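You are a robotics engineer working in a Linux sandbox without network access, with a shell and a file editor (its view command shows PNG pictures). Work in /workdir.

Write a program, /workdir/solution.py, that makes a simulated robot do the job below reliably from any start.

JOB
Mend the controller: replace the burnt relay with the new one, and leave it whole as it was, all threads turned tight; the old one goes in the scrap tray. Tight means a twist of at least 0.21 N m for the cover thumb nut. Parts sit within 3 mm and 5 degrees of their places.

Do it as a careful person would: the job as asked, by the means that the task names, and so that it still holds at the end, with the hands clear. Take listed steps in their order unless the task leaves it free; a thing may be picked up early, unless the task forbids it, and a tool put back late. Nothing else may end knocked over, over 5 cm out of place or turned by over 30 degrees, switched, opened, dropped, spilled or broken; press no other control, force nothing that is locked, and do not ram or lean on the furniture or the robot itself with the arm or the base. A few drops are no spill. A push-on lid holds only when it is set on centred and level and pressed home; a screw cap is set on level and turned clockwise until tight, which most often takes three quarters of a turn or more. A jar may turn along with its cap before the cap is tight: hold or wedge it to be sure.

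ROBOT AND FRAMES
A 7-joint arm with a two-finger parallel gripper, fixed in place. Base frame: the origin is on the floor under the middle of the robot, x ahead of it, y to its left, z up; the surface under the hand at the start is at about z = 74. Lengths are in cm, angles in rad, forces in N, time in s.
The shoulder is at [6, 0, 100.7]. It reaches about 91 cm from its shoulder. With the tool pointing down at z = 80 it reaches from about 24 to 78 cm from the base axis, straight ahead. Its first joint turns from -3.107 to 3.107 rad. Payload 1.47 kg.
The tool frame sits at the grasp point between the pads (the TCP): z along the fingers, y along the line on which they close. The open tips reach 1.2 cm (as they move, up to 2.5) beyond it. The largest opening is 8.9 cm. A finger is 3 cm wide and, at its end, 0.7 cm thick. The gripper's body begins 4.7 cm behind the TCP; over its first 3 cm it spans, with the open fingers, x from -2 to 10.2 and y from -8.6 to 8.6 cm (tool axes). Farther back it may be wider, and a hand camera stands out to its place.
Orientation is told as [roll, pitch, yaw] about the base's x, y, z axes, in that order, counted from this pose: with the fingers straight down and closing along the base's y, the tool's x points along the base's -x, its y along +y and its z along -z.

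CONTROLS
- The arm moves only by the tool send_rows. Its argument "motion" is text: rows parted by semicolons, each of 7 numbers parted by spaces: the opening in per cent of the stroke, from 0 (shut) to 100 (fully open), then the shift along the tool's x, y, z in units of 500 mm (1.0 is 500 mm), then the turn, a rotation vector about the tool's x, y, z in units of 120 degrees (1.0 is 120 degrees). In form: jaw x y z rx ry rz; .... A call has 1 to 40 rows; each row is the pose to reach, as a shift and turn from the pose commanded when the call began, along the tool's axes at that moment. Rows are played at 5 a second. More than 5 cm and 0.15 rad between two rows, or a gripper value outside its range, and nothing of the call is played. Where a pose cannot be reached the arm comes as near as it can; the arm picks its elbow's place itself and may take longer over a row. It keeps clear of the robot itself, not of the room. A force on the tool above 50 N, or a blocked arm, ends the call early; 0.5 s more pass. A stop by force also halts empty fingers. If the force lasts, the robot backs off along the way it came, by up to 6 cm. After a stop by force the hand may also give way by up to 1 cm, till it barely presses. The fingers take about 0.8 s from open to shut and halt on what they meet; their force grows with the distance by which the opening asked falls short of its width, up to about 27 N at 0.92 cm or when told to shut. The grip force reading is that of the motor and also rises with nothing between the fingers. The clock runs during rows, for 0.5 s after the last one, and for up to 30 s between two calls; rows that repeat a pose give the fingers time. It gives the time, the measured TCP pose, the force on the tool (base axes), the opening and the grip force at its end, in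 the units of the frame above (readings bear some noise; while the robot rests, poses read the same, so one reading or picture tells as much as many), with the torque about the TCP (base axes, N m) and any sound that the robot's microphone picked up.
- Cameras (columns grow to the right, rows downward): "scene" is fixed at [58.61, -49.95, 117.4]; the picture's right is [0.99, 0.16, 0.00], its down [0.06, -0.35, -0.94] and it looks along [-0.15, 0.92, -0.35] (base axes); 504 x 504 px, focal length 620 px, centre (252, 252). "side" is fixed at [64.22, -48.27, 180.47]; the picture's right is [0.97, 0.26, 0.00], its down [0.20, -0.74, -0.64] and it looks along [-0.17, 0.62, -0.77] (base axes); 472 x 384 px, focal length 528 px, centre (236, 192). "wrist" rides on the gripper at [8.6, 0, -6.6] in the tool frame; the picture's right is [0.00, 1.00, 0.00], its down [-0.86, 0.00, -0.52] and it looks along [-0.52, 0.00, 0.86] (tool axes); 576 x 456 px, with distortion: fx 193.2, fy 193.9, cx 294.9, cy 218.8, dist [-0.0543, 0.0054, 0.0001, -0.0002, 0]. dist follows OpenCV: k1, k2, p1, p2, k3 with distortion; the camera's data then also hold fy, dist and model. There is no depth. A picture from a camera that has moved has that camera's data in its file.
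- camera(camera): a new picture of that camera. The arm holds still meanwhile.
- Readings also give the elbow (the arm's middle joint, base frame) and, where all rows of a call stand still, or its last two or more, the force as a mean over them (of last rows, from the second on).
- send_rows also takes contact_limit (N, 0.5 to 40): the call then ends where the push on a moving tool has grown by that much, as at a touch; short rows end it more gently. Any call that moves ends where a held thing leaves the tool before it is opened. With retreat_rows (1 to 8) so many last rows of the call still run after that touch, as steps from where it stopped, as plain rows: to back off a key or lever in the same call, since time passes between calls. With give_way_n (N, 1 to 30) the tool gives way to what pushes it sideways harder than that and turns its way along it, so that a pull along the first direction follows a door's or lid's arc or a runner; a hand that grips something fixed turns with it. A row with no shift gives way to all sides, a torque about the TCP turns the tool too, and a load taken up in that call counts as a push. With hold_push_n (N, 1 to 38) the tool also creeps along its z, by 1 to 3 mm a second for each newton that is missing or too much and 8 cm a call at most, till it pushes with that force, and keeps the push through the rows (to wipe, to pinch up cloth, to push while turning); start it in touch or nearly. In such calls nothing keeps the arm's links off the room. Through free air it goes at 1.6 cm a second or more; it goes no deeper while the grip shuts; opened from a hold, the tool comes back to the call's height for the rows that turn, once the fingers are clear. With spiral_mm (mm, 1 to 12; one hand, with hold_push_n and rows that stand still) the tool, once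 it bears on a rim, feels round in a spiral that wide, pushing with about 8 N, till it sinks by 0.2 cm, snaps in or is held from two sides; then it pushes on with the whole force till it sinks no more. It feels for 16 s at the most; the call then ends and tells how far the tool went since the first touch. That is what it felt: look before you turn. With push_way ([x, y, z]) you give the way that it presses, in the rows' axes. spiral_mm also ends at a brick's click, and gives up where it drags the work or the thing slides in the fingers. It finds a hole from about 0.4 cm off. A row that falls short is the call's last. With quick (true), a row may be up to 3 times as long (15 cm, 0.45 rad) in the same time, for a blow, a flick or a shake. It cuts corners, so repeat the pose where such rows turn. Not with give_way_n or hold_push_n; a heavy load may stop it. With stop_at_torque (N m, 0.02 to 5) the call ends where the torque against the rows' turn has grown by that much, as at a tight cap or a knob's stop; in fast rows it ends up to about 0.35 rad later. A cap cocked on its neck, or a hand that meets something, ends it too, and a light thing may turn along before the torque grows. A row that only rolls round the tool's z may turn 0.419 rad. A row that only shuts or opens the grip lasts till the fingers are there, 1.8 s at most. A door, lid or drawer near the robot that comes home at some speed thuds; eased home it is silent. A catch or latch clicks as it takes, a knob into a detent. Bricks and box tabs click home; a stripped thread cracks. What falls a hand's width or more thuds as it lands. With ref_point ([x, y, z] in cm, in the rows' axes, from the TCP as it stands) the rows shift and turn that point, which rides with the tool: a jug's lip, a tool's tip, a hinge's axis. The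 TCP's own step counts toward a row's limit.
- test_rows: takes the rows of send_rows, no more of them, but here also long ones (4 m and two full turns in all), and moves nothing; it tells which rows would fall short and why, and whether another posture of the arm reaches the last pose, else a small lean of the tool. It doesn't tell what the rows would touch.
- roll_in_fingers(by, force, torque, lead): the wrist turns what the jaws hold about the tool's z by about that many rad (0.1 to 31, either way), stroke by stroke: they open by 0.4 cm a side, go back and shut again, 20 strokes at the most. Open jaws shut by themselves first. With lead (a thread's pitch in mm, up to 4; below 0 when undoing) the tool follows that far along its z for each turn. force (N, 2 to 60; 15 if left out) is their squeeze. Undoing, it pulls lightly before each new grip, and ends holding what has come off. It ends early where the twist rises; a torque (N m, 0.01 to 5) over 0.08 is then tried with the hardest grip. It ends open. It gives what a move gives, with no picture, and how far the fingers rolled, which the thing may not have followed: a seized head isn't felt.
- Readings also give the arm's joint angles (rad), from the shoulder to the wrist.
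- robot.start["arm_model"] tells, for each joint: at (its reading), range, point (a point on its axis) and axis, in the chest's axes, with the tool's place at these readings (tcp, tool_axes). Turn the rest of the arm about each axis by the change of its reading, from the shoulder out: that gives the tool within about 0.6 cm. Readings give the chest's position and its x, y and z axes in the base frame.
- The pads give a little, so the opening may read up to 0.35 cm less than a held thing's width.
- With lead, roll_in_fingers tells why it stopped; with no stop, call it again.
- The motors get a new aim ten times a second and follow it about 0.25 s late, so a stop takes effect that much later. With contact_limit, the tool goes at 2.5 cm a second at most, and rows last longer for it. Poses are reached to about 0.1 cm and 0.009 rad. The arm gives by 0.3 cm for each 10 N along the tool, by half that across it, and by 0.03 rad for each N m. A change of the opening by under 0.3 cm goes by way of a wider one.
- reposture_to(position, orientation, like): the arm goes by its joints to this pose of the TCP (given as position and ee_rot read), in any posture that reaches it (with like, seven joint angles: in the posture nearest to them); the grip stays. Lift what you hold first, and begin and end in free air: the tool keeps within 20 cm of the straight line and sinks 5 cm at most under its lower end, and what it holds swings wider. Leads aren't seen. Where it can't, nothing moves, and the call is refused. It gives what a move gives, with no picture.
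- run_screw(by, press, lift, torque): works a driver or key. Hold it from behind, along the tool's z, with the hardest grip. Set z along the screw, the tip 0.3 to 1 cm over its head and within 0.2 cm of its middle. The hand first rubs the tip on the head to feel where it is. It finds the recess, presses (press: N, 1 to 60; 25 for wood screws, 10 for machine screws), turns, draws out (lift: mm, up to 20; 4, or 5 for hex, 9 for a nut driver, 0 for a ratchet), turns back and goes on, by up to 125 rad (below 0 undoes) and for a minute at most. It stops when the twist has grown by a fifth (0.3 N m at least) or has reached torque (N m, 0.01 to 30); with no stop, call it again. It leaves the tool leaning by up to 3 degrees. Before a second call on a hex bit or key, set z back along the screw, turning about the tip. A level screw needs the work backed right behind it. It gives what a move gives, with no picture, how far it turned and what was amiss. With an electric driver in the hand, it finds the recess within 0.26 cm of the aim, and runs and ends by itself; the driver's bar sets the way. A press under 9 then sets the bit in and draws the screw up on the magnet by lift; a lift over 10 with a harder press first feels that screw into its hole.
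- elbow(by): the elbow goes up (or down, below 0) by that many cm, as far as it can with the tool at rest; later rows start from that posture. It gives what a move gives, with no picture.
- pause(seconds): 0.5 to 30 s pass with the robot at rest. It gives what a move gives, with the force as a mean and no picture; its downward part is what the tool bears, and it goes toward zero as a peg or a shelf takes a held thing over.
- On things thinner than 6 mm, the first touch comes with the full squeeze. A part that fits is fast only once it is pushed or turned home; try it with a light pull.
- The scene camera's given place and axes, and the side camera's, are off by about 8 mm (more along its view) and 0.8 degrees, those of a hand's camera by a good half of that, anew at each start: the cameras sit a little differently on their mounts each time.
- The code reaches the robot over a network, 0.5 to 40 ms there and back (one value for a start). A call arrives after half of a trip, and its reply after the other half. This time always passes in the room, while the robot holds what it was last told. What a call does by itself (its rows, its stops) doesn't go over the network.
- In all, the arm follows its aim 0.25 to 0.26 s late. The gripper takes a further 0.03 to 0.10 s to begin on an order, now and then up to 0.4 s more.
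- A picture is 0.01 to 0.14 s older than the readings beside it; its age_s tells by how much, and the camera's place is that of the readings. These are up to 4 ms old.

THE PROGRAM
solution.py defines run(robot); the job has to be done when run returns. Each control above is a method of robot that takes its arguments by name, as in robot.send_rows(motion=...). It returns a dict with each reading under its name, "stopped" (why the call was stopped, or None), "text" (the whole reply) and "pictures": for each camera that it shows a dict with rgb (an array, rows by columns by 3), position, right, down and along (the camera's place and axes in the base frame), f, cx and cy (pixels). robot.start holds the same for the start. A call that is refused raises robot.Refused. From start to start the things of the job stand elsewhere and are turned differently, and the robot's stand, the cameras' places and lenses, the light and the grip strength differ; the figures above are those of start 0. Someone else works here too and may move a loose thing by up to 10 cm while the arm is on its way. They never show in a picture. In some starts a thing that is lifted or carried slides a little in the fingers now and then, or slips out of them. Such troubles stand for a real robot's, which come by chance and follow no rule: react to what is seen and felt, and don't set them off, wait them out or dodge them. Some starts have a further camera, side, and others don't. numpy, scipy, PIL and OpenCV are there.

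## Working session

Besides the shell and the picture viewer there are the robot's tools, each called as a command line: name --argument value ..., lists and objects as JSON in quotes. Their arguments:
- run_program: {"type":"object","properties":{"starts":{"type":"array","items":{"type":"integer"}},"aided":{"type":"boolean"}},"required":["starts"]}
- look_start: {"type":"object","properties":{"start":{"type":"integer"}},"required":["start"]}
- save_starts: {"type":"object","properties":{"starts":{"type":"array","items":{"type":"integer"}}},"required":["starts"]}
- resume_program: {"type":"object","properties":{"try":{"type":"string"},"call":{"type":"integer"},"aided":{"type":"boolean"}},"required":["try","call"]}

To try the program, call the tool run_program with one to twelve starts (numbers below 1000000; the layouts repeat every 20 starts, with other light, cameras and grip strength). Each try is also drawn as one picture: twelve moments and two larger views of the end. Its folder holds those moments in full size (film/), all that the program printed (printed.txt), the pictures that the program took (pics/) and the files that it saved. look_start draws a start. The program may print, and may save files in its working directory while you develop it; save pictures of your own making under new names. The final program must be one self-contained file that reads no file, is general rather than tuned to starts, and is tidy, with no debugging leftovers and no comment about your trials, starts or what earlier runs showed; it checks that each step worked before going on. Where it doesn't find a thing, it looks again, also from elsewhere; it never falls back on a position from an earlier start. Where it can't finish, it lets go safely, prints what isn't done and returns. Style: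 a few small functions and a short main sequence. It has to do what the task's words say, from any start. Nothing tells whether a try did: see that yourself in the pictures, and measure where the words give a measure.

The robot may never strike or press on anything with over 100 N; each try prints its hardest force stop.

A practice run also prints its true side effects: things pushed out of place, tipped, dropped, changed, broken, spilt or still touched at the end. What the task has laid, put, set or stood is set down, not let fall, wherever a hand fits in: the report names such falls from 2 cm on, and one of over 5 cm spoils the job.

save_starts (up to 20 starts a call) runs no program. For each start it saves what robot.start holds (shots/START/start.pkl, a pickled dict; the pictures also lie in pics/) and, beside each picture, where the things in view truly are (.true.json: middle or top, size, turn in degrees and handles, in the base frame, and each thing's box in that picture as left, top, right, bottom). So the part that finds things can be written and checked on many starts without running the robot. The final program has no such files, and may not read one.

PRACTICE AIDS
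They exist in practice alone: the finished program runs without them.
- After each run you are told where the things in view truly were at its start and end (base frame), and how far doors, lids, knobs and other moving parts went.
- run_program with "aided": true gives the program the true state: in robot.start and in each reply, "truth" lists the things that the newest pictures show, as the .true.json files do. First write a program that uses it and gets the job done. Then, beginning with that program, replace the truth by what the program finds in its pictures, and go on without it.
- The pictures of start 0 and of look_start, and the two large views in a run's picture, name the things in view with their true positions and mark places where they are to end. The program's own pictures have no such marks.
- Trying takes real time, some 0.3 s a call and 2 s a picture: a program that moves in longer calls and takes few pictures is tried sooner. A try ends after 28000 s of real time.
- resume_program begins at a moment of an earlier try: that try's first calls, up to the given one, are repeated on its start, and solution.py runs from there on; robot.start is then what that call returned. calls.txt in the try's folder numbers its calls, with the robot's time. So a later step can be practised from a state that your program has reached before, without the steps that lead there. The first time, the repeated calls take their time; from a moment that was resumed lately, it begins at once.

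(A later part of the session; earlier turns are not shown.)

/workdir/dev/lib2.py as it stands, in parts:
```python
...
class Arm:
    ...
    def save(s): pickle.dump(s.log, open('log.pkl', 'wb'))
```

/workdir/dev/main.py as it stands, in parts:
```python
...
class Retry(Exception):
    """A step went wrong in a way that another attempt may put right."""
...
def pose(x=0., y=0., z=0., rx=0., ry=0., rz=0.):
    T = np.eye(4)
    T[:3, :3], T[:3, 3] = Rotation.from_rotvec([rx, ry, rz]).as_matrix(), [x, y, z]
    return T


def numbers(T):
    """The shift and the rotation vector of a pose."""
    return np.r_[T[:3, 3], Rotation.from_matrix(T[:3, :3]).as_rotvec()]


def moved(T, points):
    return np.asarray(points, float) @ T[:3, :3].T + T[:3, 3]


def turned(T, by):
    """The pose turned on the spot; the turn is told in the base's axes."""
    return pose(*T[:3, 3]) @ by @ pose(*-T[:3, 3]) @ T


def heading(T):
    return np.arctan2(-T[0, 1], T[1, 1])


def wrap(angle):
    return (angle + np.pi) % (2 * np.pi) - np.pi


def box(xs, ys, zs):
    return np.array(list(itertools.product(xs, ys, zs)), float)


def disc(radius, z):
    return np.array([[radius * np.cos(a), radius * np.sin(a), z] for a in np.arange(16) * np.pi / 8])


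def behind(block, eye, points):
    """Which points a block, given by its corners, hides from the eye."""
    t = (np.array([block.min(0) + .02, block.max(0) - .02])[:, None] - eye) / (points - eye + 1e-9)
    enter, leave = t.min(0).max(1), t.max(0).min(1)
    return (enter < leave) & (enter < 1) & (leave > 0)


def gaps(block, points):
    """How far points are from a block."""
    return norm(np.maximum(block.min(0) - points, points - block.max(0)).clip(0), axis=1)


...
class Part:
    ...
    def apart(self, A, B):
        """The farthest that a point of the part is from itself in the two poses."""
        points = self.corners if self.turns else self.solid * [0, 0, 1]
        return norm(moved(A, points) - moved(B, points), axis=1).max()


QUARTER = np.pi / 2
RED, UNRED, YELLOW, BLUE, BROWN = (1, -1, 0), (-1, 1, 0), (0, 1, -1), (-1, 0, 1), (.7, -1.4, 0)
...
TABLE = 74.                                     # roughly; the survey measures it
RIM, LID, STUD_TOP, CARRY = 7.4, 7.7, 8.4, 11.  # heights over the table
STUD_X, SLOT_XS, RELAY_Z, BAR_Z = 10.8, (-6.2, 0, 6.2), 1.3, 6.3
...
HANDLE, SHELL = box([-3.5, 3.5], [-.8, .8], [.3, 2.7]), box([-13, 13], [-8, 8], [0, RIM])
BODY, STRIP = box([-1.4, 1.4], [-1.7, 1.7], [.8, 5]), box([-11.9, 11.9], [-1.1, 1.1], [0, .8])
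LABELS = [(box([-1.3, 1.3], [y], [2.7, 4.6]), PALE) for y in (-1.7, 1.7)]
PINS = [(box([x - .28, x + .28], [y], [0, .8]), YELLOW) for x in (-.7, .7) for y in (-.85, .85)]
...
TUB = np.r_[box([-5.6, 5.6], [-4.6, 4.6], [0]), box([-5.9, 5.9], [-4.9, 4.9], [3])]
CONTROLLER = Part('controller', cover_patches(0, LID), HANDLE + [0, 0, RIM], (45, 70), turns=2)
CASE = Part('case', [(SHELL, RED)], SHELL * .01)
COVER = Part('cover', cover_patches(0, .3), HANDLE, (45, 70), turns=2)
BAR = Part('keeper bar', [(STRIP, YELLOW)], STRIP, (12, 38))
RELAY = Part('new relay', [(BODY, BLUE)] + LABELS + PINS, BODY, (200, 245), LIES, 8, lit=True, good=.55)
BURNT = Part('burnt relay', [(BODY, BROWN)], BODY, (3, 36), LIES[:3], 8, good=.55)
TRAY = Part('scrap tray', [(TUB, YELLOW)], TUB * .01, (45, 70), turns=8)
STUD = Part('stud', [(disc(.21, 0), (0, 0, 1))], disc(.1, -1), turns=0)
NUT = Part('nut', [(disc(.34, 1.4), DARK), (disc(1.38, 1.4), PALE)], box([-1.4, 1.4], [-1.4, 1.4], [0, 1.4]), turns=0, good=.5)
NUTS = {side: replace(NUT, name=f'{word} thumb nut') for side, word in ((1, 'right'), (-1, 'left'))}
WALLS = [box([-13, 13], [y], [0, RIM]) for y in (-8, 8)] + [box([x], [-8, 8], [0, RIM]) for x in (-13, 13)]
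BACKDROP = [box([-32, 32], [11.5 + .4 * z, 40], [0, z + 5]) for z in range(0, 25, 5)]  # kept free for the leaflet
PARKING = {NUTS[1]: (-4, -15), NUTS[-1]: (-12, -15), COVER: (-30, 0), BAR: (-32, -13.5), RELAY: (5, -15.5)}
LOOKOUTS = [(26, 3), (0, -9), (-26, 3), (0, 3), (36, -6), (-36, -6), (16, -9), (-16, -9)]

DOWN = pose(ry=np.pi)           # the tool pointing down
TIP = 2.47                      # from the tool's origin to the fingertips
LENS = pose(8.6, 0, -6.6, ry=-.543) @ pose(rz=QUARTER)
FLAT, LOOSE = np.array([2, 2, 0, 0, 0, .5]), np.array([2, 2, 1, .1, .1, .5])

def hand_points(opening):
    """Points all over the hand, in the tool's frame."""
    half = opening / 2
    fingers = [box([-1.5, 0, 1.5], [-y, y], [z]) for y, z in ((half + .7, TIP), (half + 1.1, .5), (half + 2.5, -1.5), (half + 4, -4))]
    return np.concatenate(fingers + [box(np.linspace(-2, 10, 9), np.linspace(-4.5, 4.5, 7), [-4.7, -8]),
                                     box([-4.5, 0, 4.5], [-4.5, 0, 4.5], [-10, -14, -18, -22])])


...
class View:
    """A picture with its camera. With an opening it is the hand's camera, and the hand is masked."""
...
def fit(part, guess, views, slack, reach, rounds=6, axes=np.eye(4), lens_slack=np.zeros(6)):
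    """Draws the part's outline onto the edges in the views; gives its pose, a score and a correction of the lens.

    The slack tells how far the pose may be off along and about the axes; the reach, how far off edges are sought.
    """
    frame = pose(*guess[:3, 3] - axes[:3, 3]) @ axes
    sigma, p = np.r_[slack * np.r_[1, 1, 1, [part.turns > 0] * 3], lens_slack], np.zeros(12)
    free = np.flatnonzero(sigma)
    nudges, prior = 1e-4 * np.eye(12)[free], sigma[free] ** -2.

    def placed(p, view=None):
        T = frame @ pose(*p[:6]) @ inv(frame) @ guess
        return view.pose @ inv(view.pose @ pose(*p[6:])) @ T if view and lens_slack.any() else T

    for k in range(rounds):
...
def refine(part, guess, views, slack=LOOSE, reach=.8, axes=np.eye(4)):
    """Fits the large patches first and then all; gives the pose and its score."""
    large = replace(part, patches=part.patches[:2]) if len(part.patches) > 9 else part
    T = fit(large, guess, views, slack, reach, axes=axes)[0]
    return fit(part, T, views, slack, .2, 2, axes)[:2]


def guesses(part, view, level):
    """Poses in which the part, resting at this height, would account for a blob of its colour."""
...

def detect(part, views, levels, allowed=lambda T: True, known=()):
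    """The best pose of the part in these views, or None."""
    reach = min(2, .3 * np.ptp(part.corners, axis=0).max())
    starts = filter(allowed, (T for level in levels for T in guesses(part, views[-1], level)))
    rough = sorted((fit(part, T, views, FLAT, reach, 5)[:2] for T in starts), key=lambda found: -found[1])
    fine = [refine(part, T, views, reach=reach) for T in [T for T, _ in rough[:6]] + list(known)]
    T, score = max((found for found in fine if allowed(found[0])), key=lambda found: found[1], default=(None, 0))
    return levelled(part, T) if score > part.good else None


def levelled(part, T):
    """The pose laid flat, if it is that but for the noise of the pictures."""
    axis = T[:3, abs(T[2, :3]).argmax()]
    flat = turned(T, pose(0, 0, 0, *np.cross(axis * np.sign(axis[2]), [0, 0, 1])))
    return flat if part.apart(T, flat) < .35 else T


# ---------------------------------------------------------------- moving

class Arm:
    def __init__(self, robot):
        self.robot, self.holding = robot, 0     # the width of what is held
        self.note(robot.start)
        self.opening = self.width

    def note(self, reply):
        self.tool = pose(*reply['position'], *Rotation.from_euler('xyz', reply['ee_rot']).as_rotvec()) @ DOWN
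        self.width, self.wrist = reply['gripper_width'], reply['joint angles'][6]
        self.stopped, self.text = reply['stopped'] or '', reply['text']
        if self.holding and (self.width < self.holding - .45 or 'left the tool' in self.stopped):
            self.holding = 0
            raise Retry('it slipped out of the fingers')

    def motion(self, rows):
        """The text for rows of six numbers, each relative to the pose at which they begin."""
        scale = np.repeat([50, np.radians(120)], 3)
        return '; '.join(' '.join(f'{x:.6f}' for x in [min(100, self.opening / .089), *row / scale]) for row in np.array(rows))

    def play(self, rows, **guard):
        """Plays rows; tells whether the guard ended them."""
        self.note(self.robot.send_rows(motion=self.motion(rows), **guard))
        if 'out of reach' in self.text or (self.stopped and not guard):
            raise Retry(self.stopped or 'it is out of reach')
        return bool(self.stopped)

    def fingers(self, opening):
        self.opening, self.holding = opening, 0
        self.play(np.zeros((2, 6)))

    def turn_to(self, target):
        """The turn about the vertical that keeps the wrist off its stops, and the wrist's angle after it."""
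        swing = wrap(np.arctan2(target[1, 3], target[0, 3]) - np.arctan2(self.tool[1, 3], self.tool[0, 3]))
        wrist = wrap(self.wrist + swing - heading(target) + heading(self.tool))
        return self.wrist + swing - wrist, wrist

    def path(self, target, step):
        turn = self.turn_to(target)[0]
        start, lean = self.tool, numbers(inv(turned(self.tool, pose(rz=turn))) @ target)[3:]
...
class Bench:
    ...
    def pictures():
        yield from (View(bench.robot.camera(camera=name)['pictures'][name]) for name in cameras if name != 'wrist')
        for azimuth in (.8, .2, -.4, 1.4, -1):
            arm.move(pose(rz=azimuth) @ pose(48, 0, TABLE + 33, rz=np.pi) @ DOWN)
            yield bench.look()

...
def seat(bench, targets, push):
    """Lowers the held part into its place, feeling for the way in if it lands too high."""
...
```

```bash
cd /workdir/dev; cp main.py main_v1.py; python3 - <<'EOF'
s=open('main.py').read()
head=s[:s.index("# ---------------------------------------------------------------- moving")]
def sub(a,b):
    global head
    assert a in head,a
    head=head.replace(a,b)
sub("box([-1.4, 1.4], [-1.7, 1.7], [.8, 5])","box([-1.37, 1.37], [-1.67, 1.67], [.83, 4.97])")
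sub("for y in (-1.7, 1.7)]","for y in (-1.67, 1.67)]")
sub("disc(1.38, 1.4)","disc(1.32, 1.4)")
sub("RIM, LID, STUD_TOP, CARRY = 7.4, 7.7, 8.4, 11.  # heights over the table","RIM, LID, STUD_TOP = 7.4, 7.7, 8.4              # heights over the table")
sub("CASE = Part('case', [(SHELL, RED)], SHELL * .01)","CASE = Part('case', [(SHELL, RED)], SHELL * .01)\nSHUT_CASE = Part('case', [(SHELL * [1, 1, LID / RIM], RED)], SHELL * .01)")
sub("PARKING = {NUTS[1]: (-4, -15), NUTS[-1]: (-12, -15), COVER: (-30, 0), BAR: (-32, -13.5), RELAY: (5, -15.5)}\nLOOKOUTS = [(26, 3), (0, -9), (-26, 3), (0, 3), (36, -6), (-36, -6), (16, -9), (-16, -9)]",
"PARKING = {NUTS[1]: (-3, -14), NUTS[-1]: (-11, -14), COVER: (-30, 0), BAR: (-32, -13.5), RELAY: (7, -15), BURNT: (7, -15)}\nLOOKOUTS = [(-27, 3), (0, -8), (26, 3), (0, 3), (36, -8), (-36, -8), (16, -8), (-16, -8)]")
sub("np.r_[slack * np.r_[1, 1, 1, [part.turns > 0] * 3], lens_slack]","np.r_[slack, lens_slack]")
a=head.index("def detect(");
head=head[:a]+'''def detect(part, views, levels, allowed=lambda T: True, known=()):
    """The best pose of the part in these views, or None. It is taken to lie flat unless it clearly does not."""
    reach = min(2, .3 * np.ptp(part.corners, axis=0).max())
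    starts = filter(allowed, (T for level in levels for T in guesses(part, views[-1], level)))
    rough = sorted((fit(part, T, views, FLAT, reach, 4)[:2] for T in starts), key=lambda found: -found[1])
    found = [(None, part.good)]
    for start, (slack, malus) in itertools.product([T for T, _ in rough[:6]] + list(known), ((FLAT, 0), (LOOSE, .08))):
        T, score = refine(part, start, views, slack, reach)
        found += [(T, score - malus)] * bool(allowed(T))
    return max(found, key=lambda found: found[1])[0]


def resting(part, T, place):
    """The part laid flat on the face that is lowest at T, over this place, turned in eight ways."""
    axis = T[:3, abs(T[2, :3]).argmax()]
    T = pose(0, 0, 0, *Rotation.align_vectors([0, 0, 1], axis * np.sign(axis[2]))[0].as_rotvec()) @ T
    T = pose(*-moved(T, part.solid.mean(0))[:2], -moved(T, part.corners)[:, 2].min()) @ T
    return [place @ pose(rz=k * QUARTER / 2 - heading(T)) @ T for k in range(8)]


'''
tail='''# ---------------------------------------------------------------- moving

class Arm:
    def __init__(self, robot):
        self.robot, self.holding = robot, 0     # the width of what is held
        self.note(robot.start)
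        self.opening = self.width

    def note(self, reply):
        self.tool = pose(*reply['position'], *Rotation.from_euler('xyz', reply['ee_rot']).as_rotvec()) @ DOWN
        self.width, self.wrist, self.text = reply['gripper_width'], reply['joint angles'][6], reply['text']
        if self.holding and (self.width < self.holding - .45 or 'left the tool' in self.text):
            self.holding = 0
            raise Retry('it slipped out of the fingers')
        return reply['stopped']

    def motion(self, rows):
        """The text for rows of six numbers, each relative to the pose at which they begin."""
        scale = np.repeat([50, np.radians(120)], 3)
        return '; '.join(' '.join(f'{x:.6f}' for x in [min(100, self.opening / .089), *row / scale]) for row in np.array(rows))

    def play(self, rows, **guard):
        """Plays rows; tells whether the guard ended them."""
        stopped = self.note(self.robot.send_rows(motion=self.motion(rows), **guard))
        if stopped and not guard:
            raise Retry(stopped)
        return bool(stopped)

    def fingers(self, opening):
        self.opening, self.holding = opening, 0
        self.play(np.zeros((2, 6)))

    def turn_to(self, target):
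        """The turn about the vertical that keeps the wrist off its stops, and the wrist's angle after it."""
        swing = wrap(np.arctan2(target[1, 3], target[0, 3]) - np.arctan2(self.tool[1, 3], self.tool[0, 3]))
        wrist = wrap(self.wrist + swing - heading(target) + heading(self.tool))
        return self.wrist + swing - wrist, wrist

    def path(self, target, step, angle=.14):
        turn = self.turn_to(target)[0]
        start, lean = self.tool, numbers(inv(turned(self.tool, pose(rz=turn))) @ target)[3:]
        shift = target[:3, 3] - start[:3, 3]
        count = int(max(norm(shift) / step, (abs(turn) + norm(lean)) / angle)) + 1
        return [pose(*f * shift) @ turned(start, pose(rz=f * turn)) @ pose(0, 0, 0, *f * lean) for f in np.linspace(0, 1, count + 1)]

    def move(self, target, step=3., **guard):
        """Goes straight towards the target and comes to rest; tells whether the guard ended the move."""
        path = self.path(target, step)
        for k in range(0, len(path) - 1, 20):
            rows = [numbers(inv(path[k]) @ T) for T in path[k + 1:k + 21]]
            stopped = self.play(rows + rows[-1:] * 2 * (k + 21 >= len(path)), **guard)
            if stopped or 'out of reach' in self.text:
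                break
        return stopped

    def rise(self, by, step=3., **guard):
        return self.move(pose(z=by) @ self.tool, step, **guard)

    def reaches(self, target):
        rows = [numbers(inv(self.tool) @ T) for T in self.path(target, 30, 1)[1:]]
        return abs(self.turn_to(target)[1]) < 2.8 and 'every row is in reach' in self.robot.test_rows(motion=self.motion(rows))['text']

    def settle(self, target, lever=0.):
        """Creeps onto the target till a point that far from the tool is well within a millimetre."""
        for _ in range(6):
            error = numbers(inv(self.tool) @ target)
            if norm(error[:3]) > 2 or norm(error[3:]) > .1:
                raise Retry('the hand does not get there')
            if norm(error[:2]) + lever * abs(error[5]) < .06 + .002 * lever and norm(error[3:5]) < .012:
                return
            self.play([.7 * error] * 3)

    def roll(self, wrist, pitch=0., rate=.41, **guard):
        """Turns the wrist to this angle, clockwise from above as it grows, following a thread of this pitch."""
        angles = np.linspace(0, wrist - self.wrist, int(abs(wrist - self.wrist) / rate) + 2)[1:]
        return self.play([[0, 0, pitch * a / (2 * np.pi), 0, 0, a] for a in angles], **guard)

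    def regrip(self, wrist):
        """Lets go of a nut on its thread, turns the hand to this angle and grips again."""
        self.fingers(3.7)
        self.roll(wrist)
        self.fingers(0)

    def comes_off(self):
        """Pulls lightly at what is in the fingers; if it holds, the hand goes back."""
        height = self.tool[2, 3]
        if self.rise(.8, .2, contact_limit=4):
            self.rise(height - self.tool[2, 3])
            return False
        return True


# ---------------------------------------------------------------- the bench: where things are, and handling them

class Bench:
    def __init__(self, robot):
        self.robot, self.arm = robot, Arm(robot)
        self.mount, self.balance = np.eye(4), 1.    # corrections of the hand camera's place and colours
        self.case, self.slot = pose(z=TABLE), None  # the controller's pose, and the burnt relay's x in it
        self.where, self.fitted = {}, set()         # the parts' poses, and the parts that are in their seats
        self.clutter = None                         # the points of the table that are not bare
        self.part, self.held = None, None           # the part taken last, and its pose in the tool's frame
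        self.blocked = 0                            # how many grips have been found blocked

    def at(self, *place, **turn):
        """A pose told in the frame of the controller's case."""
        return self.case @ pose(*place, **turn)

    def others(self, part):
        return [(T, other.corners) for other, T in self.where.items() if other is not part]

    def picture(self):
        return self.robot.camera(camera='wrist')['pictures']['wrist']

    def look(self):
        return View(self.picture(), self.arm.width, self.mount, self.balance)

    def look_from(self, x, y, z=21, facing=-QUARTER):
        """A picture with the camera over this place of the case's frame and the tool at this height."""
        self.travel(self.at(x, y, z, rz=facing) @ DOWN @ pose(-LENS[0, 3]))
        return self.look()

    def travel(self, target):
        """Up, across, and down as far towards the target as is clear of everything on the table."""
        arm, points = self.arm, hand_points(self.arm.width)
        if arm.holding:
            points = np.r_[points, moved(self.held, self.part.corners)]
        tops = [moved(T, corners)[:, 2].max() for T, corners in self.others(arm.holding and self.part)]
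        safe = max(tops + [self.case[2, 3] + STUD_TOP]) + 1.2 - min((points @ T[2, :3]).min() for T in (arm.tool, target))
        if arm.tool[2, 3] < safe - .4:
            arm.rise(safe - arm.tool[2, 3], 2)
        arm.move(pose(z=max(0, safe - target[2, 3])) @ target, 2.5 if arm.holding else 4)

    def crowding(self, tool, opening, part):
        """How much the hand would crowd other things in this pose, or have the case in its sight line."""
        hand, eye = moved(tool, hand_points(opening)), moved(inv(self.case) @ tool, LENS[:3, 3])
        blocks = [(self.case, block) for block in WALLS + BACKDROP] + self.others(part)
        hidden = behind(SHELL, eye, moved(inv(self.case) @ tool, [[0, 0, TIP]]))[0]
        return hidden + sum(max(0, 1.5 - gaps(block, moved(inv(T), hand)).min()) ** 2 for T, block in blocks)

    def choose(self, options, part, skip=0):
        """Of options (tool pose, width, cost), the one in reach that leaves the hand the most room."""
        def cost(option):
            turn, wrist = self.arm.turn_to(option[0])
            return self.crowding(option[0], option[1] + 1.6, part) + option[2] + .03 * abs(turn) + .03 * abs(wrist)
        usable = list(itertools.islice((o for o in sorted(options, key=cost) if self.arm.reaches(o[0])), skip + 1))
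        if not usable:
            raise Retry(f'the {part.name} is out of reach')
        return usable[-1]

    def grips(self, part, T, lean=0.):
        """The options for taking a part that lies at T; a leaning hand leans towards the part's top end."""
        size, up = np.ptp(part.solid, axis=0), abs(T[2, :3]).argmax() if part.rests[1:] else 2
        z = -T[:3, up] * np.sign(T[2, up])
        for across, sign in itertools.product({0, 1, 2} - {up}, (1, -1)):
            grip = T @ pose(*part.solid.mean(0))
            grip[:3, :3] = np.transpose([np.cross(sign * T[:3, across], z), sign * T[:3, across], z])
            grip = grip @ pose(z=min(2.4, size[up] - .17) - size[up] / 2 - TIP)
            if size[across] < 3.6 and not lean:
                for spin in [0] if part.turns else [-np.pi / 6, 0, np.pi / 6]:
                    yield grip @ pose(rz=spin), size[across], .4 * (across != 1 and part.turns > 0)
            elif size[across] < 3.6 and grip[:3, 0] @ T[:3, 2] < .5:
                yield pose(z=self.case[2, 3] + 3 - grip[2, 3]) @ grip @ pose(-1.8, ry=lean), size[across], 0

    def plausible(self, part, T, view):
        """Whether the part could be there and in sight, and not be mistaken for another thing."""
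        middle = moved(inv(self.case) @ T, part.solid.mean(0))
        x, y, z = middle
        over_case = gaps(SHELL[:, :2], middle[None, :2])[0] < (12 if part in (COVER, BAR) else 1)
        if not (abs(x) < 55 and -23 < y < (20 if part is TRAY or abs(x) > 32 else 11.5) and -1 < z < (12 if over_case else 4.5)):
            return False
        if not part.turns:
            twins = [self.where[nut] for nut in NUTS.values() if nut is not part]
            return (z > RIM) == over_case and all(NUT.apart(T, twin) > 2 for twin in twins)
        if over_case and part in (RELAY, BURNT):
            return self.slot is not None and all(norm([x - slot, y]) > 2.5 for slot in SLOT_XS if slot != self.slot)
        return over_case or not behind(SHELL, moved(inv(self.case), view.pose[:3, 3]), middle[None])[0]

    def spot(self, part, views, known=()):
        """The part's pose in these views: on the table for choice, else in or on the case."""
        for heights in [[0], [1, 4, 7]] if part.turns else [[0, LID]]:
            T = detect(part, views, self.case[2, 3] + np.array(heights), lambda T: self.plausible(part, T, views[-1]), known)
            if T is not None:
                return T

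    def inspect(self, part):
        """Two pictures of the part from close by: one from its side, then one from over its grip."""
        grip, width, _ = self.choose(self.grips(part, self.where[part]), part, self.blocked % 3)
        hover = pose(*grip[:2, 3], grip[2, 3] + 6, rz=heading(grip)) @ DOWN
        aside = max((hover @ pose(-5, y) for y in (7, -7)), key=lambda S: norm((S - self.at(y=20))[:2, 3]))
        self.arm.opening, views = max(width + 1.6, 5), []
        for place in (aside, hover):
            self.travel(place)
            views.append(self.look())
        return views

    def measure_case(self):
        """Measures the case's pose anew; the parts that are fitted go with it."""
        shape, before = SHUT_CASE if COVER in self.fitted else CASE, self.case
        views = [self.look_from(-6, 0, 17, 0), self.look_from(0, 3, 17)]
        for spread in ([0], [-8, -4, 0, 4, 8]):
            fits = [refine(shape, self.at(*shift), views, FLAT, 2.5) for shift in box(spread, spread, [0])]
            case, score = max(fits, key=lambda found: found[1])
            if score > shape.good:
                self.case = case
                self.where.update({part: case @ inv(before) @ self.where[part] for part in self.fitted})
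                return views
        raise Retry('the case is not to be seen')

    def find(self, part):
        """Looks for the part where it was last, then from all over the bench, and measures it from close by."""
        if part in self.fitted:
            self.measure_case()
            return self.where[part]
        last = self.where.get(part)
        near = moved(inv(self.case), last[:3, 3])[:2] if last is not None else (26, 3)
        lookouts = sorted(LOOKOUTS, key=lambda place: norm(np.subtract(place, near)))
        sightings = (self.spot(part, [self.look_from(x, y, 21, facing)]) for facing in (-QUARTER, 0) for x, y in lookouts)
        for T in itertools.chain([last] * (part is not self.part), sightings):
            for _ in range(3):
                if T is None:
                    break
                self.where[part] = T
                views = self.inspect(part)
                seen = self.spot(part, views, [T])
                if seen is not None and norm((seen - T)[:2, 3]) < 3:
                    self.where[part] = seen
                    return seen
                T = self.spot(part, [self.look()]) if seen is None else seen
        raise Retry(f'the {part.name} is not to be seen')

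    def grasp(self, part, lean=0.):
        """Finds the part, puts the open fingers round it and shuts them."""
        arm, T = self.arm, self.find(part)
        grip, width, _ = self.choose(self.grips(part, T, lean), part, self.blocked % 3)
        arm.opening = width + 1.6
        self.travel(grip)
        arm.settle(pose(z=arm.tool[2, 3] - grip[2, 3]) @ grip)
        if arm.move(grip, .6, contact_limit=4):
            if arm.tool[2, 3] > grip[2, 3] + .5:
                self.blocked += 1
                raise Retry(f'something is in the way of the {part.name}')
            grip = pose(z=arm.tool[2, 3] + .15 - grip[2, 3]) @ grip
            arm.rise(.15)
        arm.settle(grip, 10 * (part in (COVER, BAR)))
        if part not in self.fitted:
            seen, score = refine(part, T, [self.look()], FLAT * [1, 1, 0, 0, 0, .02], .4)
            if score < .6 * part.good or part.apart(seen, T) > .5:
                raise Retry(f'the {part.name} has moved')
        arm.fingers(0)
        if abs(arm.width - width) > .35:
            raise Retry(f'the fingers missed the {part.name}')
        self.held = inv(arm.tool) @ T
        self.held[1, 3] -= moved(self.held, part.solid.mean(0))[1]

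    def lift(self, part):
        """Lifts the part that is in the fingers off its place."""
        self.arm.holding, self.part = self.arm.width, part
        self.fitted.discard(part)
        if self.arm.rise(2.5, .5, contact_limit=30):
            self.arm.fingers(self.arm.width + 1.6)
            raise Retry(f'the {part.name} is caught')

    def take(self, part, lean=0.):
        self.grasp(part, lean)
        self.lift(part)

    def has_slid(self):
        """Looks how the part sits in the fingers, and tells whether that has changed."""
        part, tool, view = self.part, self.arm.tool, self.look()
        long, before = part in (COVER, BAR), tool @ self.held
        slack = np.array([1, .1, 1, .005, .2, .02])
        slides = [pose(x, 0, z, ry=tilt) for x in (0, -2.5, 2.5)[:1 + 2 * long] for z in (0, .7, 1.4) for tilt in (0, -.25, .25)]
        kept, score = refine(part, before, [view], slack * [.03, .3, .03, 1, .02, 1], .15, tool)
        slid, better = max((refine(part, tool @ slide @ self.held, [view], slack, 1.5 if long else .6, tool) for slide in slides), key=lambda f: f[1])
        if better > max(score + .1, part.good):
            kept = slid
        if long or part.apart(kept, before) > .25:
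            self.held = inv(tool) @ kept
        return part.apart(kept, before) > .25

    def carry(self, targets):
        """Brings the held part over the handiest of these poses, and gives that pose."""
        target = self.choose([(T @ inv(self.held), self.arm.width, 0) for T in targets], self.part)[0] @ self.held
        for _ in range(3):
            self.travel(target @ inv(self.held))
            if not self.has_slid():
                break
        return target

    def lower(self, target):
        """Lowers the held part onto the target till it touches."""
        arm, goal = self.arm, target @ inv(self.held)
        if not arm.move(pose(z=2.8) @ goal, .6, contact_limit=4):
            arm.settle(pose(z=2.8) @ goal, 10 * (self.part in (COVER, BAR)))
            arm.rise(goal[2, 3] - .8 - arm.tool[2, 3], .25, contact_limit=3.5)

    def height_over(self, target):
        return (self.arm.tool @ self.held - target)[2, 3]

    def put(self, targets, push=0):
        """Sets the held part down by touch; with a push, it feels for the way into its seat."""
        for _ in range(4):
            target = self.carry(targets)
            self.lower(target)
            if not self.has_slid():
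                if push and self.height_over(target) > .3:
                    self.arm.play(np.zeros((3, 6)), hold_push_n=push, spiral_mm=4)
                if self.height_over(target) < (.45 if push else 1.2) or 'snap' in self.arm.text:
                    self.where[self.part] = target
                    self.let_go()
                    self.part = None
                    return
            self.arm.rise(3, .5)
        raise Retry(f'the {self.part.name} does not go down')

    def let_go(self):
        """Opens the fingers and lifts them clear."""
        self.arm.fingers(max(self.arm.opening, self.arm.width + 1.4))
        self.arm.rise(3, .6)
        self.travel(self.arm.tool)

    def confirm(self, part, target):
        """Whether the part is seen at the target; if it is not at once, it is searched for."""
        seen, score = refine(part, target, [self.look()], FLAT, .4)
        if score < part.good or part.apart(seen, target) > .3:
            seen = self.find(part)
        self.where[part] = seen
        return part.apart(seen, target) < .45

    def free_place(self, part):
        """A bare piece of table for the part, as near to its parking place as there is one."""
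        size = np.ptp(part.corners, axis=0) / 2 + (1 if part in (COVER, BAR) else 2.5)
        patch = box(*(np.linspace(-s, s, int(2 * s) + 1) for s in size[:2]), [0])
        for shift in sorted(box(range(-16, 17), range(-8, 9), [0]), key=norm):
            place = self.at(*shift[:2] + PARKING[part])
            room = min(gaps(block, moved(inv(T) @ place, patch)).min() for T, block in self.others(part))
            if room > 1 and gaps(patch, moved(inv(place), self.clutter)).min() > .5:
                return place
        raise Retry(f'there is no room for the {part.name}')

    def lay_aside(self):
        """Sets the held part down on the table."""
        part, place = self.part, self.free_place(self.part)
        self.put([place] if part in (COVER, BAR) else resting(part, self.arm.tool @ self.held, place))


# ---------------------------------------------------------------- the steps of the job

def find_controller(bench):
    """Finds the controller with the fixed cameras, else with the hand's, and calibrates that one on it."""
    arm, cameras = bench.arm, bench.robot.start['pictures']
    arm.rise(max(0, TABLE + 31 - arm.tool[2, 3]))

    def views():
        yield from (View(bench.robot.camera(camera=name)['pictures'][name]) for name in cameras if name != 'wrist')
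        for azimuth in (.8, .2, -.4, 1.4, -1):
            arm.move(pose(rz=azimuth) @ pose(48, 0, TABLE + 33, rz=np.pi) @ DOWN)
            yield bench.look()

    for view in views():
        rough = detect(ROUGHLY, [view], [TABLE], lambda T: 25 < norm(T[:2, 3]) < 85 and abs(T[2, 3] - TABLE) < 4)
        if rough is not None:
            arm.move(pose(*rough[:2, 3], TABLE, rz=heading(rough)) @ pose(0, -8, 31, rz=-QUARTER) @ DOWN)
            near = detect(ROUGHLY, [bench.look()], [TABLE], lambda T: abs(T[2, 3] - TABLE) < 4)
            if near is not None:
                return calibrate(bench, pose(*near[:2, 3], TABLE, rz=heading(near)))
    raise Retry('the controller is not to be seen')


def calibrate(bench, case):
    bench.case, pictures, mount = case, [], np.eye(4)
    for x, y, z, facing, lean in ((-8, -7, 20, -1, 0), (8, -7, 20, -1, 0), (5, 0, 17, 0, -.25), (4, -4, 24, 0, .2), (2, 0, 16, -2, .45)):
        bench.travel(bench.at(x, y, z, rz=facing * QUARTER) @ DOWN @ pose(ry=lean))
        pictures.append(bench.picture())
    for part, reach in ((replace(CONTROLLER, patches=CONTROLLER.patches[:2]), 2), (CONTROLLER, .2)):
        views = [View(picture, bench.arm.width, mount) for picture in pictures]
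        case, score, correction = fit(part, case, views, np.array([1, 1, 1, 0, 0, .05]), reach, lens_slack=np.repeat([.5, .01], 3))
        mount = mount @ correction
    if score < CONTROLLER.good:
        raise Retry('the pictures of the controller disagree')
    colours, seen = views[3].colours(box(np.arange(-22, 22, .5), np.arange(-16, -11, .5), [0]), case)
    grey = np.median(colours[seen], 0)
    bench.case, bench.mount, bench.balance = case, mount, grey.mean() / grey
    bench.where = {COVER: bench.at(z=RIM), BAR: bench.at(z=BAR_Z)}
    bench.where.update({nut: bench.at(side * STUD_X, 0, LID) for side, nut in NUTS.items()})
    bench.fitted = set(bench.where)


def survey(bench):
    """Maps the bare table, and notes where the new relay and the scrap tray are."""
    views = [bench.look_from(x, y, 24) for x, y in LOOKOUTS[:3]]
    grid = np.mgrid[-55:56, -28:14, 0:1].transpose(1, 2, 3, 0)[:, :, 0]
    bare = np.zeros(grid.shape[:2], np.uint8)
    for view in views:
        colours, seen = view.colours(grid.reshape(-1, 3), bench.case)
        grey = (np.ptp(colours, axis=1) < .3 * colours.max(1) + 8) & (colours.max(1) < 1.6 * np.median(colours[seen]))
        bare |= (grey & seen).reshape(bare.shape)
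    bench.clutter = moved(bench.case, grid[cv2.morphologyEx(bare, cv2.MORPH_CLOSE, np.ones((2, 2))) == 0])
    for part, view in itertools.product((TRAY, RELAY), views[::-1]):
        T = None if part in bench.where else bench.spot(part, [view])
        if T is not None:
            bench.where[part] = T


def unscrew(bench, nut):
    """Turns a nut, stroke by stroke, till it comes off its stud."""
    arm = bench.arm
    bench.grasp(nut)
    arm.regrip(STROKE)
    arm.roll(STROKE - .2, PITCH, rate=.1)
    for stroke in range(16):
        arm.roll(-STROKE, PITCH)
        if stroke >= 5 and arm.comes_off():
            return bench.lift(nut)
        arm.regrip(STROKE)
    raise Retry(f'the {nut.name} does not come off')


def take_off(bench, part):
    """Takes a part off the controller and lays it on the table."""
    if part in bench.fitted and not part.turns:
        unscrew(bench, part)
    else:
        bench.take(part)
    bench.lay_aside()
    bench.confirm(part, bench.where[part])
    if moved(inv(bench.case) @ bench.where[part], part.corners)[:, 2].max() > 4:
        raise Retry(f'the {part.name} does not lie on the table')


def scrap(bench):
    """Pulls the relay that is not blue, and sets it down in the scrap tray."""
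    if bench.slot is None:
        view = bench.measure_case()[0]
        tops = [view.colours(box([x - .8, x, x + .8], [-1, 0, 1], [RELAY_Z + 5]), bench.case)[0].mean(0) for x in SLOT_XS]
        bench.slot = SLOT_XS[np.argmin([(top[2] - top[0]) / top.sum() for top in tops])]
        bench.where[BURNT] = bench.at(bench.slot, 0, RELAY_Z)
        bench.fitted.add(BURNT)
    tray = bench.find(TRAY)
    bench.take(BURNT)
    for _ in range(4):
        targets = resting(BURNT, bench.arm.tool @ bench.held, tray @ pose(z=.4))
        bench.carry(targets)
        seen, score = refine(TRAY, tray, [bench.look()], FLAT, 1.5)
        if score > .7 * TRAY.good and TRAY.apart(seen, tray) < 1.5:
            break
        tray = bench.find(TRAY)
    bench.put(targets)
    bench.confirm(BURNT, bench.where[BURNT])
    if gaps(TUB * [.85, .85, 1.3], moved(inv(bench.find(TRAY)) @ bench.where[BURNT], [BODY.mean(0)]))[0] > 0:
        raise Retry('the burnt relay is not in the tray')


def stand_up(bench):
    """Gives a relay that is not on its pins a quarter turn towards that, where a leaning hand has room."""
    place = bench.free_place(RELAY)
    bench.take(RELAY)
    poses = resting(RELAY, bench.arm.tool @ bench.held, place)
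    options = [(*grip, T) for T in poses for grip in bench.grips(RELAY, T, LEAN)]
    bench.put([bench.choose(options, RELAY)[3]])
    bench.take(RELAY, LEAN)
    bench.put(resting(RELAY, bench.arm.tool @ pose(ry=-QUARTER) @ bench.held, place))


def plug_in(bench):
    """Plugs the new relay into the empty socket and presses it home with the fingertips."""
    arm = bench.arm
    bench.measure_case()
    for _ in range(3):
        if bench.find(RELAY)[2, 2] > .8:
            break
        stand_up(bench)
    bench.take(RELAY)
    bench.put([bench.at(bench.slot, 0, RELAY_Z, rz=turn) for turn in (0, np.pi)], 20)
    arm.fingers(0)
    home = pose(*bench.at(bench.slot, 0, RELAY_Z + 5 + TIP)[:3, 3], rz=heading(arm.tool)) @ DOWN
    arm.move(pose(z=2) @ home)
    arm.rise(-3, .2, contact_limit=14)
    height = arm.tool[2, 3] - home[2, 3]
    arm.rise(5)
    if abs(height) > .4:
        raise Retry('the new relay is not home')
    bench.fitted.add(RELAY)


def put_back(bench, part, height):
    """Puts the bar or the cover back over the studs."""
    bench.measure_case()
    bench.take(part)
    flip = np.pi * (part is BAR and np.cos(heading(bench.where[BAR]) - heading(bench.case)) < 0)
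    bench.put([bench.at(z=height, rz=flip)], 8)
    if not bench.confirm(part, bench.where[part]):
        raise Retry(f'the {part.name} does not sit in its place')
    bench.fitted.add(part)


def start_nut(bench, side):
    """Sets a nut on its stud and turns it till the thread holds it."""
    arm, nut = bench.arm, NUTS[side]
    bench.measure_case()
    stud, score = refine(STUD, bench.at(side * STUD_X, 0, STUD_TOP), [bench.look_from(side * STUD_X, 0, 14)], FLAT, .3)
    if score < STUD.good:
        stud = bench.at(side * STUD_X, 0, STUD_TOP)
    bench.take(nut)
    for tries in range(4):
        bench.carry(resting(nut, np.eye(4), stud))
        if norm(bench.held[:2, 3]) > .3 or bench.held[2, 2] > -.99:
            raise Retry(f'the {nut.name} has slid in the fingers')
        arm.roll(-STROKE)
        bench.lower(pose(*stud[:3, 3], rz=heading(arm.tool)) @ DOWN @ pose(*-bench.held[:3, 3]) @ bench.held)
        if tries:
            arm.play(np.zeros((3, 6)), hold_push_n=4, spiral_mm=3)
        arm.rise(-.1)
        arm.roll(STROKE, PITCH, stop_at_torque=.12)
        if not arm.comes_off():
            bench.where[nut], bench.part = pose(*stud[:2, 3], (arm.tool @ bench.held)[2, 3]), None
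            return bench.fitted.add(nut)
    raise Retry(f'the {nut.name} does not take the thread')


def screw_on(bench, side):
    """Screws a nut down onto the cover and turns it tight."""
    arm, nut = bench.arm, NUTS[side]
    if nut in bench.fitted:
        bench.grasp(nut)
    else:
        start_nut(bench, side)
    for _ in range(14):
        arm.regrip(-STROKE)
        if arm.roll(STROKE, PITCH, stop_at_torque=.12):
            break
    arm.note(bench.robot.roll_in_fingers(by=6, lead=1, torque=.3))
    tight, seated = 'twist' in arm.text, bench.at(side * STUD_X, 0, LID)
    bench.let_go()
    bench.fitted.discard(nut)
    if bench.confirm(nut, seated):
        bench.fitted.add(nut)
    if not tight or nut not in bench.fitted:
        raise Retry(f'the {nut.name} is not tight on the cover')


def recover(bench):
    """Sets down whatever is still held, and brings the empty hand up."""
    if bench.arm.holding:
        bench.lay_aside()
    else:
        if bench.part is not None:
            bench.where[bench.part] = pose(*bench.arm.tool[:2, 3], bench.case[2, 3], rz=heading(bench.case))
        bench.let_go()
    bench.arm.rise(max(0, bench.case[2, 3] + 21 - bench.arm.tool[2, 3]))


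def attempt(bench, step, *args):
    """Runs a step till it works, six times at the most."""
    bench.blocked = 0
    for _ in range(6):
        try:
            bench.arm.note(bench.robot.elbow(by=20))
            step(bench, *args)
            return True
        except (Retry, bench.robot.Refused) as trouble:
            print(f'{step.__name__}: {trouble}')
        for _ in range(3):
            try:
                recover(bench)
                break
            except (Retry, bench.robot.Refused) as trouble:
                print(f'{step.__name__}: {trouble}')
    return False


STEPS = [('find the controller', find_controller),
         ('look over the table', survey),
         ('take off the right nut', take_off, NUTS[1]),
         ('take off the left nut', take_off, NUTS[-1]),
         ('take off the cover', take_off, COVER),
         ('take out the keeper bar', take_off, BAR),
         ('put the burnt relay in the scrap tray', scrap),
         ('plug in the new relay', plug_in),
         ('put the keeper bar back', put_back, BAR, BAR_Z),
         ('put the cover back', put_back, COVER, RIM),
         ('screw on the right nut', screw_on, 1),
         ('screw on the left nut', screw_on, -1)]


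def run(robot):
    bench = Bench(robot)
    for k, (_, *step) in enumerate(STEPS):
        if not attempt(bench, *step):
            print('Not done:', '; '.join(name for name, *_ in STEPS[k:]))
            return
    bench.arm.rise(10)
    print('The controller is mended.')
'''
sub("CASE = Part('case', [(SHELL, RED)]","ROUGHLY = replace(CONTROLLER, good=.45)\nCASE = Part('case', [(SHELL, RED)]")
sub("FLAT, LOOSE =","STROKE, PITCH = 2.5, .1         # how far the wrist turns each way on a nut, and the thread's pitch\nLEAN = .96                      # of the hand that takes a lying relay to stand it up\nFLAT, LOOSE =")
open('main.py','w').write(head+tail)
EOF
cat > wrap.py <<'EOF'


# ================================================================ DEV WRAPPER
import pickle, time, traceback, sys
np.set_printoptions(precision=2, suppress=True, linewidth=200)
TRACE = open('trace.txt', 'w'); LOG = []; S = dict(truth={}, t=0, bench=None)
NAMES = {'cover': 'controller cover', 'keeper bar': 'keeper bar', 'new relay': 'relay', 'burnt relay': 'burnt relay', 'scrap tray': 'scrap tray',
         'right thumb nut': 'cover thumb nut', 'left thumb nut': 'cover thumb nut'}
HALF = {'controller cover': 1.35, 'keeper bar': .4, 'relay': 2.5, 'burnt relay': 2.5, 'scrap tray': .4, 'cover thumb nut': .7}
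SKIP = ('t','position','ee_rot','ft_force','moment','gripper_width','finger_force','joint angles','elbow','chest position','chest axes',"joints allow a turn about the tool's z of")
def say(*a): print(f"{S['t']:7.1f}", *a, file=TRACE, flush=True)
def loc(T): return numbers(inv(S['bench'].case) @ T) if S['bench'] else numbers(T)
def versus(part, T):
    name = NAMES.get(part.name); ts = [t for t in S['truth'] if t['name'] == name]
    if T is None or not ts: return 'none' if T is None else 'no truth'
    c = moved(T, [0, 0, HALF[name]]) - [0, 0, S['bench'].case[2, 3] - 74]
    t = min(ts, key=lambda t: norm(c - t.get('centre', t.get('top'))))
    e = S['bench'].case[:3, :3].T @ (c - t.get('centre', t.get('top')))
    return f"ERR {e} yaw {(np.degrees(np.arctan2(T[1, 0], T[0, 0])) - t['yaw'] + 90) % 180 - 90:.1f} tilt {np.degrees(np.arccos(np.clip(T[2, 2], -1, 1))):.0f}/{t.get('tilt')}"
class Spy:
    def __init__(s, r): s.r, s.start, s.Refused = r, r.start, r.Refused
    def __getattr__(s, name):
        def call(**kw):
            d = getattr(s.r, name)(**kw)
            if 'truth' in d: S['truth'] = d['truth']
            who = [f.name for f in traceback.extract_stack()[:-1] if f.name not in ('call', 'wrapped', 'run', '<module>', 'attempt', 'play', '<genexpr>', 'picture')]
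            who = who[who.index('_job') + 1:] if '_job' in who else who
            if name == 'camera':
                c = dict(d['pictures'][kw['camera']]); b = S['bench']
                c['png'] = cv2.imencode('.png', np.ascontiguousarray(c.pop('rgb')))[1]
                LOG.append(dict(c, tag='>'.join(who), cam=kw['camera'], p=b.arm.tool[:3, 3], R=b.arm.tool[:3, :3], w=b.arm.width, truth=S['truth'], t=S['t'],
                                case=b.case, mount=b.mount, balance=b.balance, held=b.held, part=b.part and b.part.name, slot=b.slot, where={p.name: T for p, T in b.where.items()}))
                say('   PIC', len(LOG) - 1, '>'.join(who))
            elif name == 'test_rows':
                if 'every row is in reach' not in d['text']: say('   test_rows', d['text'][:150].replace('\n', ' '))
            else:
                S['t'] = d['t']; T = pose(*d['position'], *Rotation.from_euler('xyz', d['ee_rot']).as_rotvec())
                say('  ', '>'.join(who[1:]), name if name != 'send_rows' else '', {k: v for k, v in kw.items() if k != 'motion'} or '', loc(T), 'F', d['ft_force'], 'Mz', d['moment'][2], 'w', d['gripper_width'], 'q7', d['joint angles'][6],
                    [l[:90] for l in d['text'].split('\n') if l.split(':')[0] not in SKIP] or '')
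            return d
        return call
def hook(cls, name, after):
    f = getattr(cls, name)
    def wrapped(self, *a, **k):
        t0 = time.process_time()
        try: r = f(self, *a, **k)
        except Retry as e:
            say('!!', name, e); raise
        say('*', name, after(self, r, *a), f'cpu {time.process_time() - t0:.1f}')
        return r
    setattr(cls, name, wrapped)
def case_err(b):
    ts = [t for t in S['truth'] if t['name'] == 'kiln controller']
    return ts and f"ERR {b.case[:3, 3] - ts[0]['centre'] + [0, 0, 4.2]} yaw {np.degrees(heading(b.case)) - ts[0]['yaw']:.2f}"
hook(Bench, 'spot', lambda b, r, part, *a: f"{part.name} {None if r is None else loc(r)} {versus(part, r)}")
hook(Bench, 'find', lambda b, r, part: f"{part.name} {loc(r)} {versus(part, r)}")
hook(Bench, 'measure_case', lambda b, r: case_err(b))
hook(Bench, 'has_slid', lambda b, r: f"{r} {b.part.name} held {numbers(inv(DOWN) @ b.held)} {versus(b.part, b.arm.tool @ b.held)}")
hook(Bench, 'confirm', lambda b, r, part, T: f"{r} {part.name} {loc(b.where[part])} {versus(part, b.where[part])}")
hook(Bench, 'free_place', lambda b, r, part: f"{part.name} {loc(r)}")
hook(Bench, 'put', lambda b, r, *a: '')
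hook(Bench, 'grasp', lambda b, r, part, *a: f"{part.name} held {numbers(inv(DOWN) @ b.held)}")
_init = Bench.__init__
def init(self, robot): _init(self, robot); S['bench'] = self
Bench.__init__ = init
_attempt, _run = attempt, run
def attempt(bench, step, *args):
    say('=====', step.__name__, [getattr(a, 'name', a) for a in args], case_err(bench))
    def _job(): return _attempt(bench, step, *args)
    return _job()
def run(robot):
    t0 = time.time()
    try: _run(Spy(robot))
    finally:
        b = S['bench']; pickle.dump(LOG, open('log.pkl', 'wb')); np.save('clutter.npy', moved(inv(b.case), b.clutter) if b.clutter is not None else [])
        print('sim', S['t'], 'wall', round(time.time() - t0), 'pics', len(LOG))
EOF
export OMP_NUM_THREADS=1; (python3 u3.py nut cover bar > /tmp/a.txt 2>&1 &  python3 u3.py relay tray > /tmp/b.txt 2>&1; wait); cut -c1-400 /tmp/a.txt /tmp/b.txt
```

```text
nut nut_parked 24 score [0.73 0.83 0.93] err [0.08 0.21] z [0.06 0.13] yaw 0.0 t 1.0
nut nut2_hover 15 score [0.79 0.81 0.93] err [0.08 0.13] z [0.05 0.13] yaw 0.0 t 1.3
nut nut2_hover+nut2_near 15 score [0.77 0.8  0.91] err [0.07 0.11] z [0.05 0.13] yaw 0.0 t 2.3
nut nut_hover 24 score [0.7  0.76 0.83] err [0.11 0.18] z [0.06 0.13] yaw 0.0 t 1.1
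nut nut_on 13 score [0.58 0.66 0.77] err [0.06 0.64] z [0.05 0.63] yaw 0.0 t 1.4
['8 64 nut_on s0.85 e0.64 y0']
cover cover_hover 12 score [0.89 0.92 0.94] err [0.05 0.1 ] z [0.07 0.17] yaw 0.4 t 2.7
cover cover_parked 11 score [0.89 0.91 0.93] err [0.05 0.14] z [0.08 0.17] yaw 0.4 t 0.6
cover cover2_hover+cover2_near 9 score [0.   0.   0.92] err [0.05 0.15] z [0.08 0.17] yaw 0.3 t 2.3
cover cover2_grip 9 score [0.92 0.95 0.97] err [0.04 0.08] z [0.1  0.17] yaw 0.5 t 0.6
cover cover_in 8 score [0.   0.62 0.93] err [0.03 0.1 ] z [0.08 0.15] yaw 0.3 t 2.4
['0 52 cover2_near s0.00 e0.00 y0', '3 51 cover2_near s0.00 e0.00 y0', '3 56 cover_in s0.00 e0.00 y0']
bar bar_hover 11 score [0.   0.   0.74] err [0.18 5.05] z [0.51 0.77] yaw 999.0 t 1.3
bar bar_parked 11 score [0.88 0.93 0.97] err [0.09 0.24] z [0.07 0.84] yaw 0.4 t 0.2
bar bar2_hover+bar2_near 9 score [0.   0.67 0.93] err [0.05 0.1 ] z [0.05 0.14] yaw 999.0 t 0.6
bar bar2_grip 9 score [0.66 0.72 0.8 ] err [1.41 6.93] z [0.07 0.26] yaw 0.4 t 0.2
bar bar_in 9 score [0.   0.   0.76] err [0.53 3.63] z [0.37 0.68] yaw 0.2 t 1.2
['0 18 bar_hover s0.82 e1.47 y999', '0 45 bar2_grip s0.84 e1.83 y-0', '0 50 bar_in s0.76 e3.63 y0', '2 18 bar_hover s0.00 e0.00 y0', '2 45 bar2_grip s0.66 e1.41 y0', '2 49 bar_in s0.00 e0.00 y0', '3 18 bar_hover s0.74 e3.11 y999', '3 45 bar2_grip s0.73 e6.93 y0', '3 49 bar_in s0.76 e3.11 y0', '5 45 bar2_grip s0.78 e1.39 y-0', '5 50 bar_in s0.80 e1.48 y0', '7 45 bar2_grip s0.80 e1.06 y0', '7 49 bar
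relay spare_wide 11 score [0.69 0.77 0.82] err [0.07 0.19] z [0.05 0.13] yaw 3.6 t 4.0
relay spare_hover+spare_near 11 score [0.   0.71 0.78] err [0.06 0.14] z [0.05 0.13] yaw 1.3 t 27.8
relay spare_near 11 score [0.63 0.66 0.75] err [0.07 0.17] z [0.05 0.13] yaw 1.4 t 4.4
['4 35 spare_near s0.00 e0.00 y0', '8 32 spare_wide s0.82 e0.07 y4']
tray tray 11 score [0.   0.   0.66] err [0.13 0.38] z [0.3  0.45] yaw 0.7 t 2.1
tray burnt_parked 11 score [0.   0.8  0.85] err [0.17 0.39] z [0.19 0.45] yaw 0.6 t 1.5
tray spare_wide 11 score [0.8  0.91 0.91] err [0.34 0.48] z [0.32 0.54] yaw 0.4 t 1.0
['0 32 spare_wide s0.91 e0.34 y-0', '2 32 spare_wide s0.91 e0.46 y0', '4 32 spare_wide s0.92 e0.33 y0', '5 29 tray s0.00 e0.00 y0', '5 31 burnt_parked s0.82 e0.39 y-0', '5 32 spare_wide s0.91 e0.48 y0', '7 29 tray s0.00 e0.00 y0', '7 32 spare_wide s0.91 e0.36 y0', '8 29 tray s0.00 e0.00 y0', '8 31 burnt_parked s0.00 e0.00 y0', '8 32 spare_wide s0.91 e0.35 y0', '9 29 tray s0.00 e0.00 y0', '9 32 spa
```

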